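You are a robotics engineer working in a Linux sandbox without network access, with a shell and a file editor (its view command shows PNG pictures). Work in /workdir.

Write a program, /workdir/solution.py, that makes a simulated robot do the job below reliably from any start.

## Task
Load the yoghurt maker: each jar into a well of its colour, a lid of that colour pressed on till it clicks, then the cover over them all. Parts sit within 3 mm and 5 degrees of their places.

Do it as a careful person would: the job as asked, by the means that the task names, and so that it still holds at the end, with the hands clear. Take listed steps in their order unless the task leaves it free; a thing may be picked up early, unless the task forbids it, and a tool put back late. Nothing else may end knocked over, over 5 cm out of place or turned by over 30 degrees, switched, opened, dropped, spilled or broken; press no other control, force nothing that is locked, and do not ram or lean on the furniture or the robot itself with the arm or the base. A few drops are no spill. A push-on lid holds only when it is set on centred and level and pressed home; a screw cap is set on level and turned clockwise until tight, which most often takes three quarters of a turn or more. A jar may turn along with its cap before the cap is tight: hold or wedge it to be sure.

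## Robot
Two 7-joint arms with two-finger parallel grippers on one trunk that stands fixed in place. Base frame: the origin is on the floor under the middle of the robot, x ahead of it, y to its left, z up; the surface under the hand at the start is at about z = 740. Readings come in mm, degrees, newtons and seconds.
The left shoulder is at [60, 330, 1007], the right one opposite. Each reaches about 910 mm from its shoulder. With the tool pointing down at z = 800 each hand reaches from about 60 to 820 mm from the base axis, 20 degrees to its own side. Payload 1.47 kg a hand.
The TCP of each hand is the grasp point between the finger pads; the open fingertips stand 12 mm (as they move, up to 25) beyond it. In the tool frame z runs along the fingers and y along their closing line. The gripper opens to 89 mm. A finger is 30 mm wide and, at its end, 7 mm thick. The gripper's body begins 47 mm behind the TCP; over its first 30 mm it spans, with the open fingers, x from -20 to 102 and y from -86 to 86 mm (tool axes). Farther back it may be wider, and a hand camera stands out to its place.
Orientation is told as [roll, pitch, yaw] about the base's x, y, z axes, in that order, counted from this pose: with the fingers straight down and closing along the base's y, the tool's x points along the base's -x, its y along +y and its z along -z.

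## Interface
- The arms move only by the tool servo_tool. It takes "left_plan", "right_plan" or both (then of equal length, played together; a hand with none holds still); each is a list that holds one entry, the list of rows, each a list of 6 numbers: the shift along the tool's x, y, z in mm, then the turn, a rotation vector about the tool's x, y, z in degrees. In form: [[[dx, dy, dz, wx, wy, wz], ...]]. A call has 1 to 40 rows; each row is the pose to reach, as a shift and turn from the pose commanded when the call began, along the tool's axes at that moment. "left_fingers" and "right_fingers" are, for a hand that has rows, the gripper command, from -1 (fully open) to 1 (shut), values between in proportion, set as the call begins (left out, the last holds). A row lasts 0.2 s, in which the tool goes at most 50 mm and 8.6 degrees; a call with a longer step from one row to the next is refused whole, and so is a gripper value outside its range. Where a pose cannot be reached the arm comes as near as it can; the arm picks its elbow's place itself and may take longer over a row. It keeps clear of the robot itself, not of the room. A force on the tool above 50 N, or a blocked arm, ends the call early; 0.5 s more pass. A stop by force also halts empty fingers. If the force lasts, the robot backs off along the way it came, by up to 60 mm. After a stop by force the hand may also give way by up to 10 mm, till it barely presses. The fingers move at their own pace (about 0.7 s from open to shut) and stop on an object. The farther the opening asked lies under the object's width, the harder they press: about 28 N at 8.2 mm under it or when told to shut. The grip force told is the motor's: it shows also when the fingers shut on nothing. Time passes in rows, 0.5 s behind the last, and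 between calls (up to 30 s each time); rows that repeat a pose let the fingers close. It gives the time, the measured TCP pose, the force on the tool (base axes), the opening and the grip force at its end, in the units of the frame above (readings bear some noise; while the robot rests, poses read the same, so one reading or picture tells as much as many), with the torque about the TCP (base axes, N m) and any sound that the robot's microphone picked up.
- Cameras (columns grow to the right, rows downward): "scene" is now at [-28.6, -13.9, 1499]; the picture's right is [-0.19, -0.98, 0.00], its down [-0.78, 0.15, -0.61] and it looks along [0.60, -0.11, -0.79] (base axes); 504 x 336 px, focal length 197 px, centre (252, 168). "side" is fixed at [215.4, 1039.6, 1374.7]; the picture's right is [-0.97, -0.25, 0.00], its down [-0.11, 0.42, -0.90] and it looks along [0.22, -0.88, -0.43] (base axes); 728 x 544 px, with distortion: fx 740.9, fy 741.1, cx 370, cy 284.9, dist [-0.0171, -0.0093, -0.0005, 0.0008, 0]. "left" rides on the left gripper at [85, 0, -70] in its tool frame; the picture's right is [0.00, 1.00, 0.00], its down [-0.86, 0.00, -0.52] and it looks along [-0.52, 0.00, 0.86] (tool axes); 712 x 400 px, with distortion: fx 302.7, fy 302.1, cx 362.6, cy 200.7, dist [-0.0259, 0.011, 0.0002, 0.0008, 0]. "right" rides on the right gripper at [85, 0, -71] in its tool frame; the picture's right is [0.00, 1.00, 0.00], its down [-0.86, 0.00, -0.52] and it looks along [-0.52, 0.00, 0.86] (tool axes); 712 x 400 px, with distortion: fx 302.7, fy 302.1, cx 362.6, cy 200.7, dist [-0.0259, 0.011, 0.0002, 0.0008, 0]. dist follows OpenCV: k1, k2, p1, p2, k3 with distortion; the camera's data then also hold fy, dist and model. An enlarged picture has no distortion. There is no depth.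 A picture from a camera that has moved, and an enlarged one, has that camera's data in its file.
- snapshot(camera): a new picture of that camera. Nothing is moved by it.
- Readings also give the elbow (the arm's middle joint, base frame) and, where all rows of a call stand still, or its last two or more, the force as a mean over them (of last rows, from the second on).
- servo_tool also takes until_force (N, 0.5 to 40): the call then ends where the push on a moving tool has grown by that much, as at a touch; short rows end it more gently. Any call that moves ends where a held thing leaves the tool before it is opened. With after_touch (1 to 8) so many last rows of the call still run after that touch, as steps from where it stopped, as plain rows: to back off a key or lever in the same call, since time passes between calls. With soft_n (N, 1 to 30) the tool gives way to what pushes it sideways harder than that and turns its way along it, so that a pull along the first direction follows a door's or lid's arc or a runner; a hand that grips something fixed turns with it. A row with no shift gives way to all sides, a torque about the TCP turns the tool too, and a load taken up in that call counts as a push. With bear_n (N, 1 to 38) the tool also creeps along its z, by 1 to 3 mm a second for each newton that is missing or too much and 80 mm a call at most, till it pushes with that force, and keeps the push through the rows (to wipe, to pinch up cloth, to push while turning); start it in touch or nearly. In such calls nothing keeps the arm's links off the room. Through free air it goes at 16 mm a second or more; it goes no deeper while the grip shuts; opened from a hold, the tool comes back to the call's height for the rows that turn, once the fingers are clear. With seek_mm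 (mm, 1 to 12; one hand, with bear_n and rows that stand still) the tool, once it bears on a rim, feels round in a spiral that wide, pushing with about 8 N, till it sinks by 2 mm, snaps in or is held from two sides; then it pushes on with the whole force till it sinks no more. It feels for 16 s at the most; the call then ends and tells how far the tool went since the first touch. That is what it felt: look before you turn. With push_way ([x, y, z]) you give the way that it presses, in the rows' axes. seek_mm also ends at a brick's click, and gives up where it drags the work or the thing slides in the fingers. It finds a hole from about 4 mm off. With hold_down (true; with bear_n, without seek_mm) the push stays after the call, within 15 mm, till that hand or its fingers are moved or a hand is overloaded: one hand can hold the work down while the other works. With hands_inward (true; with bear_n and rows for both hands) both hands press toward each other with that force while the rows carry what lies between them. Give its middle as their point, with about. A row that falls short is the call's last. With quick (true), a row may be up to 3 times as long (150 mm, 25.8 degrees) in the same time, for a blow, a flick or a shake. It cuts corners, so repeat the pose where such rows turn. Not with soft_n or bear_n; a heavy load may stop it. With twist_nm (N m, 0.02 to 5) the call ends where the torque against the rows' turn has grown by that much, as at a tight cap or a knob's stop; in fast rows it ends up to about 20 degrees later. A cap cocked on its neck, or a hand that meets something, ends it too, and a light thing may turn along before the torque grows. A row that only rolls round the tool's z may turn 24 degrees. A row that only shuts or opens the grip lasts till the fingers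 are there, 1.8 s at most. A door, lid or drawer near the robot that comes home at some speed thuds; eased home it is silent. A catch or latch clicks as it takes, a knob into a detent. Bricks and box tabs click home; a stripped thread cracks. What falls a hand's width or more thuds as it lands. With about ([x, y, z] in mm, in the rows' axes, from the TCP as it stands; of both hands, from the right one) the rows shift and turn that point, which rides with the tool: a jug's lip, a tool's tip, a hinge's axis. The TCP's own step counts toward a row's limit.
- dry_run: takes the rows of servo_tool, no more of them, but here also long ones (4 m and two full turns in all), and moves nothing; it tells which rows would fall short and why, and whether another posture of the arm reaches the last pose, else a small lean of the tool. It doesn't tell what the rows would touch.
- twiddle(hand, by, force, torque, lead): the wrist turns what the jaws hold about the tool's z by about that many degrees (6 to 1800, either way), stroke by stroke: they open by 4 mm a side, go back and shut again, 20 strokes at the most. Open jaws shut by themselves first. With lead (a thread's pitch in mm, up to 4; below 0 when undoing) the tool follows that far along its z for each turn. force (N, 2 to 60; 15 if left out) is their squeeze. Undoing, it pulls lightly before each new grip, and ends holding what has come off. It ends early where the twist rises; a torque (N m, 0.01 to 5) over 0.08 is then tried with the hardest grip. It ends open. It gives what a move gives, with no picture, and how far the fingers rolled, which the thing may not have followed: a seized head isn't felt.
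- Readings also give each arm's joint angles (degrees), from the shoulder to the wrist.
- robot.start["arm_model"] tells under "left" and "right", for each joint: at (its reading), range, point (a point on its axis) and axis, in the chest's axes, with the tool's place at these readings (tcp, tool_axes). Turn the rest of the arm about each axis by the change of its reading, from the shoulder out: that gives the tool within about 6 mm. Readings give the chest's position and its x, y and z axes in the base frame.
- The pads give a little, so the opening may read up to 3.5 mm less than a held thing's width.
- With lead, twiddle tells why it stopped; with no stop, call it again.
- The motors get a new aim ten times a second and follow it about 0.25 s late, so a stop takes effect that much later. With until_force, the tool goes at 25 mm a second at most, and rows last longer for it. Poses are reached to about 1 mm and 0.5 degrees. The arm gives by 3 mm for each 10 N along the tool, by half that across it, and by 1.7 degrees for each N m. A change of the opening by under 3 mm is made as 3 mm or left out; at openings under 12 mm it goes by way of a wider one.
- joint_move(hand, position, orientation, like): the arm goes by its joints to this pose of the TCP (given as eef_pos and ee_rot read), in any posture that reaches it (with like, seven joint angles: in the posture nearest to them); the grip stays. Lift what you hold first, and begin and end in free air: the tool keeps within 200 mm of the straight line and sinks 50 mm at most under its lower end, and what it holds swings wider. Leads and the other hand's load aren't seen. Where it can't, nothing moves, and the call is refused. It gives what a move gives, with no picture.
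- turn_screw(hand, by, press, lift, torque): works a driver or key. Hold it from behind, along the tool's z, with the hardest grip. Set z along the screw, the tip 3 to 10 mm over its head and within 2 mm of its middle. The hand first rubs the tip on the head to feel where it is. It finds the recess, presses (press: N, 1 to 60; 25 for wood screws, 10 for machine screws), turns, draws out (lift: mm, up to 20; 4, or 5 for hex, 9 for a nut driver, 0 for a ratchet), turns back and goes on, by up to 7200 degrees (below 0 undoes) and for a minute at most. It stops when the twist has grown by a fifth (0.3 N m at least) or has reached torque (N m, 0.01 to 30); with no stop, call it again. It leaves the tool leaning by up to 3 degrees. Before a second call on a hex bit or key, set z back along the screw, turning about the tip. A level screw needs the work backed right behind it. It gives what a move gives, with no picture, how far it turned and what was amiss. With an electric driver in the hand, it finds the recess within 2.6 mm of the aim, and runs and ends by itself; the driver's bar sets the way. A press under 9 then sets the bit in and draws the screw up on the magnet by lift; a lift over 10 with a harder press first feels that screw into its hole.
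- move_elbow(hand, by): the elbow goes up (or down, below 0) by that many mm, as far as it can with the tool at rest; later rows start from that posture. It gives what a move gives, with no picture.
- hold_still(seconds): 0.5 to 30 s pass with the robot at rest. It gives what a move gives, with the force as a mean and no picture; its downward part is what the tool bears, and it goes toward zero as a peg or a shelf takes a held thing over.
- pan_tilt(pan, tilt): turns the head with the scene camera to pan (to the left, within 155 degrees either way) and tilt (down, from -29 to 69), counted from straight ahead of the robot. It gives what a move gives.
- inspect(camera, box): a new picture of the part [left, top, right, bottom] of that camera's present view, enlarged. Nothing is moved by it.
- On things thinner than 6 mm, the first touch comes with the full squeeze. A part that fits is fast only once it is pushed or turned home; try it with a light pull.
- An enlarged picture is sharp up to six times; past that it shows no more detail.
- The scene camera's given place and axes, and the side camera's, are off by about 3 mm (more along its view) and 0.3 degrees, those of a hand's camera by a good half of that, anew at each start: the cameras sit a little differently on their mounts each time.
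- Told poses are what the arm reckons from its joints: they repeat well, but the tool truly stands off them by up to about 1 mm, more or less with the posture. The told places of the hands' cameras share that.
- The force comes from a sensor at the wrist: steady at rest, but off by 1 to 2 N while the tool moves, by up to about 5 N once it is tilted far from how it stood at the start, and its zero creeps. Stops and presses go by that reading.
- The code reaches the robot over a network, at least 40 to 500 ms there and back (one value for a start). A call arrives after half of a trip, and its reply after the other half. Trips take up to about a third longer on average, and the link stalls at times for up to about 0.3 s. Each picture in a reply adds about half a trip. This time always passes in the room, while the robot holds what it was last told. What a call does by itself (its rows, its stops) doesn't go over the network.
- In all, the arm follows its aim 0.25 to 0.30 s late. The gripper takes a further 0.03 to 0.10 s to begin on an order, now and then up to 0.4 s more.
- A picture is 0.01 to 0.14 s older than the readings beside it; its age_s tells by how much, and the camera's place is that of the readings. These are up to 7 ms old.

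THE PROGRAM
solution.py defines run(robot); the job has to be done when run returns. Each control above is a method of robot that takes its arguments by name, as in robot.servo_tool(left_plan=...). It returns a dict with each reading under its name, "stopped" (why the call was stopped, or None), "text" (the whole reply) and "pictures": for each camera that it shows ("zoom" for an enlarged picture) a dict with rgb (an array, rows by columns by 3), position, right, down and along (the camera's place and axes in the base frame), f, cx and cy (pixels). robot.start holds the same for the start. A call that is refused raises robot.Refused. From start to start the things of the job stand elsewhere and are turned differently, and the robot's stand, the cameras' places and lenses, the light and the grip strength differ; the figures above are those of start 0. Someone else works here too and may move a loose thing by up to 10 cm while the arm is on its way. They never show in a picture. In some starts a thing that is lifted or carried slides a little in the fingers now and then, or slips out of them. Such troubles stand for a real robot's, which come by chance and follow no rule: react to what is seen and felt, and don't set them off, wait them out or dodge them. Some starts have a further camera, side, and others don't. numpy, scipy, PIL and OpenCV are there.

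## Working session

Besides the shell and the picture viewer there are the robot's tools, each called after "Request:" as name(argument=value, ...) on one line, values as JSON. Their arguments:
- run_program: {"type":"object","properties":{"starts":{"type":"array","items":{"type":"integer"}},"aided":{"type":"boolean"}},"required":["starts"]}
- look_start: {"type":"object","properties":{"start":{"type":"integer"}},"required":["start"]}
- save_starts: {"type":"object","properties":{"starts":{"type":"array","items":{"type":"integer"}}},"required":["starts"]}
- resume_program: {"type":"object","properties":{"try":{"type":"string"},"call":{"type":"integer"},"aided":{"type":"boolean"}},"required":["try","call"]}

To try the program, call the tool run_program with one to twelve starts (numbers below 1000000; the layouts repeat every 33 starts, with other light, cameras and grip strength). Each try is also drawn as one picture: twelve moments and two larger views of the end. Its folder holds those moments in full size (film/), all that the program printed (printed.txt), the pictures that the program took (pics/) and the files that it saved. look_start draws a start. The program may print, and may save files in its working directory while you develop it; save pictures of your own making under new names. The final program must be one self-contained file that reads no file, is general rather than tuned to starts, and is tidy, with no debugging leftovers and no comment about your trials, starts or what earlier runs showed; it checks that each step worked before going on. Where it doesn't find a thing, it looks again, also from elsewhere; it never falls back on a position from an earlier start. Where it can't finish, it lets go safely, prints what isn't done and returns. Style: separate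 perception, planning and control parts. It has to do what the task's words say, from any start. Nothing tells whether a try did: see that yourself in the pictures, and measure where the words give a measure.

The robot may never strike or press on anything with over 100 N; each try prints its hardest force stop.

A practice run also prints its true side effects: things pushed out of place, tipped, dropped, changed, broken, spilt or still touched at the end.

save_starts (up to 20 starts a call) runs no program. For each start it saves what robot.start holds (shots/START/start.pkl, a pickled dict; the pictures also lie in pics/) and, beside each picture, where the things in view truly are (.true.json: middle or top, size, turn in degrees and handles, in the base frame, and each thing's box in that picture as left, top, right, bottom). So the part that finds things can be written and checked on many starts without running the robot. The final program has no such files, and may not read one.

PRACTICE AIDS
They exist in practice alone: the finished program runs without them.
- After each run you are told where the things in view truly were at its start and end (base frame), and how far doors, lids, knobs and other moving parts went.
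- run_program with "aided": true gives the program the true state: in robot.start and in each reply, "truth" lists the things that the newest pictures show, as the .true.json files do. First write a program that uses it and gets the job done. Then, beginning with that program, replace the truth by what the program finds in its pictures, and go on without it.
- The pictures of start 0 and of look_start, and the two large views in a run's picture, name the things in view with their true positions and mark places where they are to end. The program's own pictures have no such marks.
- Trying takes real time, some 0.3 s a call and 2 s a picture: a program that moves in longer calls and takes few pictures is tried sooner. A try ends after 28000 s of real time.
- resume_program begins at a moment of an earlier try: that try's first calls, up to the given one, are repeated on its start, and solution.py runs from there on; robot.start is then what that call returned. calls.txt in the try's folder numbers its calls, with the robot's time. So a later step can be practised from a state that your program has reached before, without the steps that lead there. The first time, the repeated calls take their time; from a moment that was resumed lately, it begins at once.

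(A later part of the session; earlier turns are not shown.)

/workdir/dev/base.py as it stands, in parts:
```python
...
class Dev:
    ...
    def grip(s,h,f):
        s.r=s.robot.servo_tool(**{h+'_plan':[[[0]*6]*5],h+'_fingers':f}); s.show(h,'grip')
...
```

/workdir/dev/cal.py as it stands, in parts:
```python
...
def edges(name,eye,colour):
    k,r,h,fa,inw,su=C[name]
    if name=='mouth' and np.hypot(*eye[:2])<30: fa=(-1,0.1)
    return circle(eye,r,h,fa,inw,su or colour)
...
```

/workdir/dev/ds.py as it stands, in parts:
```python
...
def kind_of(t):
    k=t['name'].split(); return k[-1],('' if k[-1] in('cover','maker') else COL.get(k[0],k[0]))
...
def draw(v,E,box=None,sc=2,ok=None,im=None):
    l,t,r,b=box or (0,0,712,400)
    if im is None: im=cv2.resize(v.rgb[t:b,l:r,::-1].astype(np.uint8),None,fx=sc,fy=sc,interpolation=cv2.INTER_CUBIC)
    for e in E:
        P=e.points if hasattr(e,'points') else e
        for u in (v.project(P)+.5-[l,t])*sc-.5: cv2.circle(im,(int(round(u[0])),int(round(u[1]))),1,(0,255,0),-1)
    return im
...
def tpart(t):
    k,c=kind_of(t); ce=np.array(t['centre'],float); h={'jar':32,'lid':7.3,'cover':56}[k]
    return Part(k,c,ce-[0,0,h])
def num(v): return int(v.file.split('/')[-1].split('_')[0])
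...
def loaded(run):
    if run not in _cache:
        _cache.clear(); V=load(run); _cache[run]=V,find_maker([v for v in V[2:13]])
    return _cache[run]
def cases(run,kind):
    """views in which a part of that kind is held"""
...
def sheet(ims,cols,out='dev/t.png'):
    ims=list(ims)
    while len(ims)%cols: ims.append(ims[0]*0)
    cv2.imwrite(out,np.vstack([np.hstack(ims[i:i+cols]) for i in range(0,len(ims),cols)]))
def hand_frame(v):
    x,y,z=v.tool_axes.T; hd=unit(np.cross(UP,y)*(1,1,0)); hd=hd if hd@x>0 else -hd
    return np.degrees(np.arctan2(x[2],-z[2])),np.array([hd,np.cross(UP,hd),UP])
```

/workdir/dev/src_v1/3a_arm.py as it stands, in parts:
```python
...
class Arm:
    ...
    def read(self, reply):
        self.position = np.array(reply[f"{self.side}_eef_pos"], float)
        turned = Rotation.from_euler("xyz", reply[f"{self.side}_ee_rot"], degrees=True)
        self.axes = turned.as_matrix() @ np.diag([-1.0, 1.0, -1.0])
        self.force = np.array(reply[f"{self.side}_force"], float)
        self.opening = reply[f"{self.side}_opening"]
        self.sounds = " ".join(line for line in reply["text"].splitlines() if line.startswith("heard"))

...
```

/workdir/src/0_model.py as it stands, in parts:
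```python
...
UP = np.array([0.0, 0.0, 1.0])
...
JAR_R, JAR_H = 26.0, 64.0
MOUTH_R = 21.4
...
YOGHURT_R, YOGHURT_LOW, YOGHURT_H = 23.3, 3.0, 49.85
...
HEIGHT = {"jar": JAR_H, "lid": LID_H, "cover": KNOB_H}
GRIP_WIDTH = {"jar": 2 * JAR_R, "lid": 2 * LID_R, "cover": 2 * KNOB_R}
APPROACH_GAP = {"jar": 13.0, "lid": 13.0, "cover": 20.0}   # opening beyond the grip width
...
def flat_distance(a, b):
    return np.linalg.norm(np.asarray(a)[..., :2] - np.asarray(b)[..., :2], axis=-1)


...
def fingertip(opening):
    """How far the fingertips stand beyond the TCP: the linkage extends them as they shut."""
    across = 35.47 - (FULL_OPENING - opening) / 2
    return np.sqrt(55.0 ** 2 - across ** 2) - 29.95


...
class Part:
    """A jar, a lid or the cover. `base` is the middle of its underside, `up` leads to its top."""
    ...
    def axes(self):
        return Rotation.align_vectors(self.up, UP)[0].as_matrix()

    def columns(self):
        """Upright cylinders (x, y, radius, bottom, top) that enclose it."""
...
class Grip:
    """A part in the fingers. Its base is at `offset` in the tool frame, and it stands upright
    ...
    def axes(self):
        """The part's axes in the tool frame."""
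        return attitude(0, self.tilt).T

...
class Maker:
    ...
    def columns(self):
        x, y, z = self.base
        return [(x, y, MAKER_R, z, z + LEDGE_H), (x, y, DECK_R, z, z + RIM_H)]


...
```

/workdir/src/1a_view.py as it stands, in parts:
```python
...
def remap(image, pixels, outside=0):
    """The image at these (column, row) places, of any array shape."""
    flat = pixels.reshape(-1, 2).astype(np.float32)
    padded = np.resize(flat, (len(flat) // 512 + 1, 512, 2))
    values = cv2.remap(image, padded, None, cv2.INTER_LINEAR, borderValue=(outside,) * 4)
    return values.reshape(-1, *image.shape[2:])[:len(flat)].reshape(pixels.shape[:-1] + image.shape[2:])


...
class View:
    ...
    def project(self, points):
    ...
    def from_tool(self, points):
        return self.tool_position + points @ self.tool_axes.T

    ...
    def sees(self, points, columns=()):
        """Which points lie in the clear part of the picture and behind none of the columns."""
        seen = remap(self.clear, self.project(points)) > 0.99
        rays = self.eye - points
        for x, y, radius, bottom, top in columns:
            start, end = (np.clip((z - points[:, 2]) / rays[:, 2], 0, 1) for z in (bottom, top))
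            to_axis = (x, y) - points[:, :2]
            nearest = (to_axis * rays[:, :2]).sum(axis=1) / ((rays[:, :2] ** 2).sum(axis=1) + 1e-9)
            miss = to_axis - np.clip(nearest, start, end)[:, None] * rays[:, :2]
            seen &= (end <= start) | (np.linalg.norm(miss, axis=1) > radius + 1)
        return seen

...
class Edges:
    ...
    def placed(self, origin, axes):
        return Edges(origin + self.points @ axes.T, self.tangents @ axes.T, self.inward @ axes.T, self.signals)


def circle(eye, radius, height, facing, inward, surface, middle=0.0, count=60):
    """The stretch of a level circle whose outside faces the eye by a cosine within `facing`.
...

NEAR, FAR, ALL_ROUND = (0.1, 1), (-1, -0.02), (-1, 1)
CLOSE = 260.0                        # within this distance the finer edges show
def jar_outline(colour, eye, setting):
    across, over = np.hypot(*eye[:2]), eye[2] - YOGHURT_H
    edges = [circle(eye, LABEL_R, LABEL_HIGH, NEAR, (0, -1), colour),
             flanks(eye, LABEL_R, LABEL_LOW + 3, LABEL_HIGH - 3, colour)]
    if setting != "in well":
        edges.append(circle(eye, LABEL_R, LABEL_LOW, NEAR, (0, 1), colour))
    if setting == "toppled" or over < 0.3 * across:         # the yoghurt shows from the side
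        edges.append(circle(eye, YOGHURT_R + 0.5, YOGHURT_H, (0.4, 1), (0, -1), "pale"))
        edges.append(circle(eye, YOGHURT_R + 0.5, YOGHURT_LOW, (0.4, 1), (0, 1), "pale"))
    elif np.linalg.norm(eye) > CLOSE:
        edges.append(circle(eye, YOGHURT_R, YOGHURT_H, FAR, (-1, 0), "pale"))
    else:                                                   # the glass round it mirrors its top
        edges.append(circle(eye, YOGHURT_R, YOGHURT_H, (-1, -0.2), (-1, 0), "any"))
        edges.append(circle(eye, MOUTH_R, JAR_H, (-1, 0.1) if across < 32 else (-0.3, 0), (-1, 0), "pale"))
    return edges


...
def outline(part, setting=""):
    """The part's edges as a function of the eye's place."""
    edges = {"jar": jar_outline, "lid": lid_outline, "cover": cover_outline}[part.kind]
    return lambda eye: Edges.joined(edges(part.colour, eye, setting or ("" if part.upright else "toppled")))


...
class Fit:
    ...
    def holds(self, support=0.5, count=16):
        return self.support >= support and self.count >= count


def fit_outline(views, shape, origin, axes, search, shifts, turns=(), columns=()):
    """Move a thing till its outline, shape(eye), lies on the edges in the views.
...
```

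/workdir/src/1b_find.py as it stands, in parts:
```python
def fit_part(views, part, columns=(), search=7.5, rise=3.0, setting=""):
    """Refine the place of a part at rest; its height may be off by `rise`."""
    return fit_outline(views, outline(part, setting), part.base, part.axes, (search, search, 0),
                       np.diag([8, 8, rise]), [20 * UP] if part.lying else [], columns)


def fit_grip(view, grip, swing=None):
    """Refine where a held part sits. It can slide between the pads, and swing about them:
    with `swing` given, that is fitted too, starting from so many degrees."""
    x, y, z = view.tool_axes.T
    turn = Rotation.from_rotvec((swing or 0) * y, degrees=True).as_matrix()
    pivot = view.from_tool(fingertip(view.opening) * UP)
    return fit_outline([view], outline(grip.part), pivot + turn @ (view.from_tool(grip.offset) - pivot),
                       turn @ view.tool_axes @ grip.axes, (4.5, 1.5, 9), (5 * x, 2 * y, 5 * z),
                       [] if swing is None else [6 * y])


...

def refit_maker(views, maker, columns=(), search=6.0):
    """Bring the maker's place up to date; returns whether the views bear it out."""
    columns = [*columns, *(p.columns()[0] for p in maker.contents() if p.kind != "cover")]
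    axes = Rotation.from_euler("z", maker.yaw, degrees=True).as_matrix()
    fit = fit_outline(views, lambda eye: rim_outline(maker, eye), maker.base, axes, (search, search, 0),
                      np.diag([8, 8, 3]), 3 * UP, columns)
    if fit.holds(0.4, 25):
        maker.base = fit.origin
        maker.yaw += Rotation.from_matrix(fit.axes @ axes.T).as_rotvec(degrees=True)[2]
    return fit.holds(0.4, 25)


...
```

```bash
cd /workdir; python3 - <<'E'
p='src/1b_find.py'; s=open(p).read()
a=s.index('def fit_grip'); b=s.index('def refit_maker')
s=s[:a]+'''def fit_grip(view, grip, sag=0.0, swing=None):
    """Refine where a held part sits. It can slide down between the pads and swing about them:
    the fit starts from that `sag` and, if one is given, fits the `swing` too."""
    x, y, z = view.tool_axes.T
    turn = Rotation.from_rotvec((swing or 0) * y, degrees=True).as_matrix()
    pivot = view.from_tool(np.array([0, 0, fingertip(view.opening)]))
    base = pivot + turn @ (view.from_tool(grip.offset) - pivot) - sag * UP
    return fit_outline([view], outline(grip.part), base, turn @ view.tool_axes @ grip.axes, (3, 1.5, 2.3),
                       (5 * x, 2 * y, 5 * z), [] if swing is None else [6 * y])


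def refit_grip(view, grip):
    """Bring the grip up to date; returns whether the view bears it out."""
    fit = fit_grip(view, grip)
    for sag, swing in [(4, None), (8, None), (12, None), (-4, None), (0, 0), (0, -8), (0, 8), (0, -16), (0, 16)]:
        if fit.holds(0.88):
            break
        other = fit_grip(view, grip, sag, swing)
        if other.support > fit.support + (0.05 if swing is None else 0.1):
            fit = other
    if fit.holds(0.45):
        up = fit.axes[:, 2] @ view.tool_axes
        grip.tilt = np.degrees(np.arctan2(up[0], -up[2]))
        grip.offset = (fit.origin - view.tool_position) @ view.tool_axes
    return fit.holds(0.45)


'''+s[b:]
open(p,'w').write(s)
E
cat > dev/t13.py <<'E'
"""robustness of locate and refit_grip to wrong starts"""
exec(open('/workdir/dev/ds.py').read())
rng=np.random.default_rng(0); n=bad=0; sups=[]
for run in sys.argv[1:]:
    for kind in ('jar','lid','cover'):
        for v,t,p,mk in cases(run,kind):
            if t['tilt']>1: continue
            tilt,F=hand_frame(v); res=[]
            for d in ([0,0,0],[1.5,0,4],[-1.5,0,8],[0,0,-2]):
                g=Grip(p,(p.base+F.T@d-v.tool_position)@v.tool_axes,tilt,0); ok=refit_grip(v,g); res.append([*(F@(v.from_tool(g.offset)-p.base)),g.tilt-tilt,ok])
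            res=np.array(res); n+=1
            if np.ptp(res,axis=0).max()>0.9 or abs(res[:,3]).max()>.1: bad+=1; print('grip',run,num(v),p,round(tilt),res.round(1).tolist())
    V,m0=loaded(run)
    for v in V:
        if not 50<v.opening<70: continue
        P=[tpart(t) for t in v.truth if kind_of(t)[0]!='maker' and t['tilt']<1]
        for p in P:
            if flat_distance(p.base,v.tool_position)>25 or p.base[2]>742 or abs(v.opening-GRIP_WIDTH[p.kind]-APPROACH_GAP[p.kind])>2: continue
            cols=[c for q in P if q is not p for c in q.columns()]; res=[]
            for k in range(4):
                q=Part(p.kind,p.colour,p.base+rng.uniform(-1,1,3)*(4.5,4.5,2.5)); f=fit_part([v],q,cols); res.append([*(f.origin-p.base),f.support])
            res=np.array(res); n+=1; sups.append(res[:,3].min())
            if np.ptp(res,axis=0).max()>0.9 or res[:,3].min()<.7: bad+=1; print('locate',run,num(v),p,round(hand_frame(v)[0]),res.round(1).tolist())
print(n,bad,np.percentile(sups,[0,5,50]))
E
python3 dev/t13.py runs/012* runs/013*
```

```text
grip runs/013_start2 223 blue jar 35 [[-9.3, 0.1, -6.3, 9.7, 1.0], [0.7, 0.0, 2.6, 0.0, 1.0], [0.7, 0.0, 2.6, 0.0, 1.0], [-8.8, 0.1, -6.2, 9.3, 1.0]]
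locate runs/013_start2 184 blue jar 35 [[1.2, 0.7, 4.9, 0.8], [0.2, -0.3, 0.6, 0.7], [0.4, -0.0, 1.7, 0.7], [1.1, 0.7, 4.5, 0.8]]
locate runs/013_start2 217 blue jar 35 [[1.0, 0.6, 3.9, 0.9], [0.4, -0.1, 1.2, 0.7], [0.9, 0.4, 3.4, 0.8], [0.3, -0.2, 0.8, 0.7]]
grip runs/013_start3 142 blue jar 25 [[-1.2, 0.8, -2.6, -0.0, 1.0], [-1.1, 0.8, -2.5, -0.0, 1.0], [0.0, 0.9, 6.1, -0.0, 1.0], [-1.2, 0.8, -2.5, -0.0, 1.0]]
grip runs/013_start3 347 yellow jar 0 [[-2.6, 0.2, -0.6, -0.0, 1.0], [-2.1, 0.3, 0.4, -0.0, 1.0], [-1.8, 0.2, 0.8, -0.0, 1.0], [-2.6, 0.2, -0.7, -0.0, 1.0]]
locate runs/013_start3 139 blue jar 25 [[-0.9, -0.3, 0.8, 0.8], [-0.5, -1.2, -0.8, 0.8], [-0.5, -1.2, -0.9, 0.8], [-0.5, -1.2, -0.9, 0.8]]
206 6 [0.67 0.81 0.93]
```

```bash
cd /workdir; cat > dev/t6.py <<'E'
exec(open('/workdir/dev/ds.py').read())
ims=[]
for a in sys.argv[1:]:
    run,n=a.split(':'); V,m0=loaded('runs/'+run); v=[v for v in V if num(v)==int(n)][0]
    P=[tpart(t) for t in v.truth if kind_of(t)[0]!='maker']
    p=min(P,key=lambda p:np.linalg.norm(p.base+[0,0,15]-v.tool_position))
    cols=[c for q in P if q is not p for c in q.columns()]
    f=fit_part([v],p,cols,3,0.1); print(v.file,p,p.base,f.origin-p.base,round(f.support,2),f.count)
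    E=outline(p)(v.eye-f.origin).placed(f.origin,np.eye(3)); E=E[v.sees(E.points,cols)]
    c=v.project(p.base+HEIGHT[p.kind]*.7*UP).astype(int)
    ims.append(draw(v,[E],(c[0]-95,min(c[1]-110,190),c[0]+95,min(c[1]+100,400)),3))
sheet(ims,3)
E
python3 dev/t6.py 013_start2:184 013_start2:223 013_start3:142
```

```text
runs/013_start2/pics/184_left.png blue jar [717. 181. 740.] [ 0.03 -0.47  0.  ] 0.63 52
runs/013_start2/pics/223_left.png blue jar [717. 182. 740.] [-0.18 -0.54  0.  ] 0.71 44
runs/013_start3/pics/142_right.png blue jar [657. 122. 740.] [-0.02 -0.58 -0.01] 0.68 25
```

View /workdir/dev/t.png

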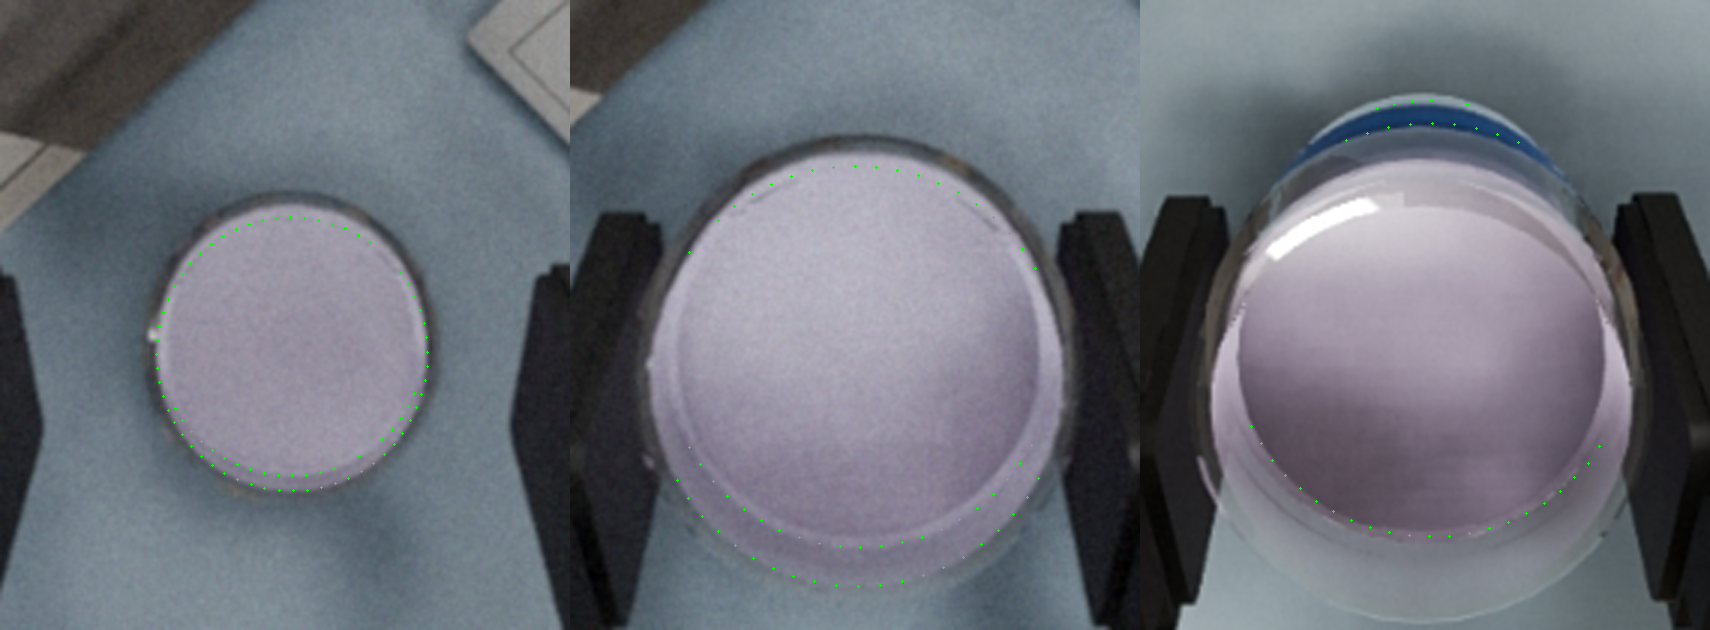

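```bash
cd /workdir; python3 - <<'E'
def sub(s,a,b):
    assert s.count(a)==1,(s.count(a),a); return s.replace(a,b)
p='src/1a_view.py'; s=open(p).read()
s=sub(s,'''    else:                                                   # the glass round it mirrors its top
        edges.append(circle(eye, YOGHURT_R, YOGHURT_H, (-1, -0.2), (-1, 0), "any"))
        edges.append(circle(eye, MOUTH_R, JAR_H, (-1, 0.1) if across < 32 else (-0.3, 0), (-1, 0), "pale"))
''','''    else:                                                   # the glass mirrors it up to the mouth
        top = circle(eye, YOGHURT_R, YOGHURT_H, ALL_ROUND, (-1, 0), "pale")
        mouth = circle(eye, MOUTH_R, JAR_H, (-1 if across < 32 else -0.35, 1), (-1, 0), "pale")
        edges += [circle(eye, YOGHURT_R, YOGHURT_H, (-1, -0.2), (-1, 0), "any"),
                  mouth[passing(eye, mouth, YOGHURT_H) > YOGHURT_R + 0.8],
                  top[(passing(eye, top, JAR_H) > MOUTH_R + 0.5) & (across < 48)]]
''')
s=sub(s,'''NEAR, FAR, ALL_ROUND =''','''def passing(eye, edges, height):
    """How far from the axis the rays to these edge points pass that height."""
    rays = edges.points - eye
    return flat_distance(eye + rays * (height - eye[2]) / rays[:, 2:], (0, 0))


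NEAR, FAR, ALL_ROUND =''')
s=sub(s,'''        seen = remap(self.clear, self.project(points)) > 0.99
''','''        pixels = self.project(points)
        framed = ((pixels > 6) & (pixels < np.array(self.rgb.shape[1::-1]) - 7)).all(axis=1)
        between_pads = abs((points - self.tool_position) @ self.tool_axes[:, 1]) < (self.opening or 0) / 2 - 1
        seen = (remap(self.clear, pixels) > 0.99) | (framed & between_pads)
''')
open(p,'w').write(s)
E
python3 dev/t13.py runs/012* runs/013*; python3 dev/t12.py runs/012* runs/013*
```

```text
grip runs/013_start3 142 blue jar 25 [[-0.6, 0.9, 0.7, -0.0, 1.0], [-0.6, 0.9, 0.7, -0.0, 1.0], [0.1, 1.0, 6.1, -0.0, 1.0], [-0.9, 0.8, -1.4, -0.0, 1.0]]
locate runs/013_start3 139 blue jar 25 [[-0.8, -0.3, 0.8, 0.9], [-0.8, -0.3, 0.8, 0.8], [-0.8, -0.3, 0.7, 0.8], [-0.8, -0.6, -1.0, 0.8]]
206 2 [0.76 0.87 0.93]
runs/013_start3 142 blue jar 25 sup 0.76 0.76 lean -0.0 [0.16 0.99 6.17]
('jar', 'grip') 94 mean [ 0.88 -0.   -0.   -0.1 ] sd [0.03 0.   0.   0.87]
('jar', 'rel high') 30 mean [ 0.01 -0.15 -0.51  1.  ] sd [0.4  0.48 0.47 0.  ]
('jar', 'rel low') 30 mean [-0.18 -0.09 -0.36  1.  ] sd [0.43 0.5  0.38 0.  ]
('lid', 'grip') 20 mean [ 0.98  0.    0.   -0.29] sd [0.01 0.   0.   0.39]
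('lid', 'rel high') 6 mean [-0.22 -0.23 -0.73  1.  ] sd [0.4  0.42 0.32 0.  ]
('lid', 'rel low') 6 mean [-0.1  -0.11 -0.39  1.  ] sd [0.26 0.35 0.43 0.  ]
```

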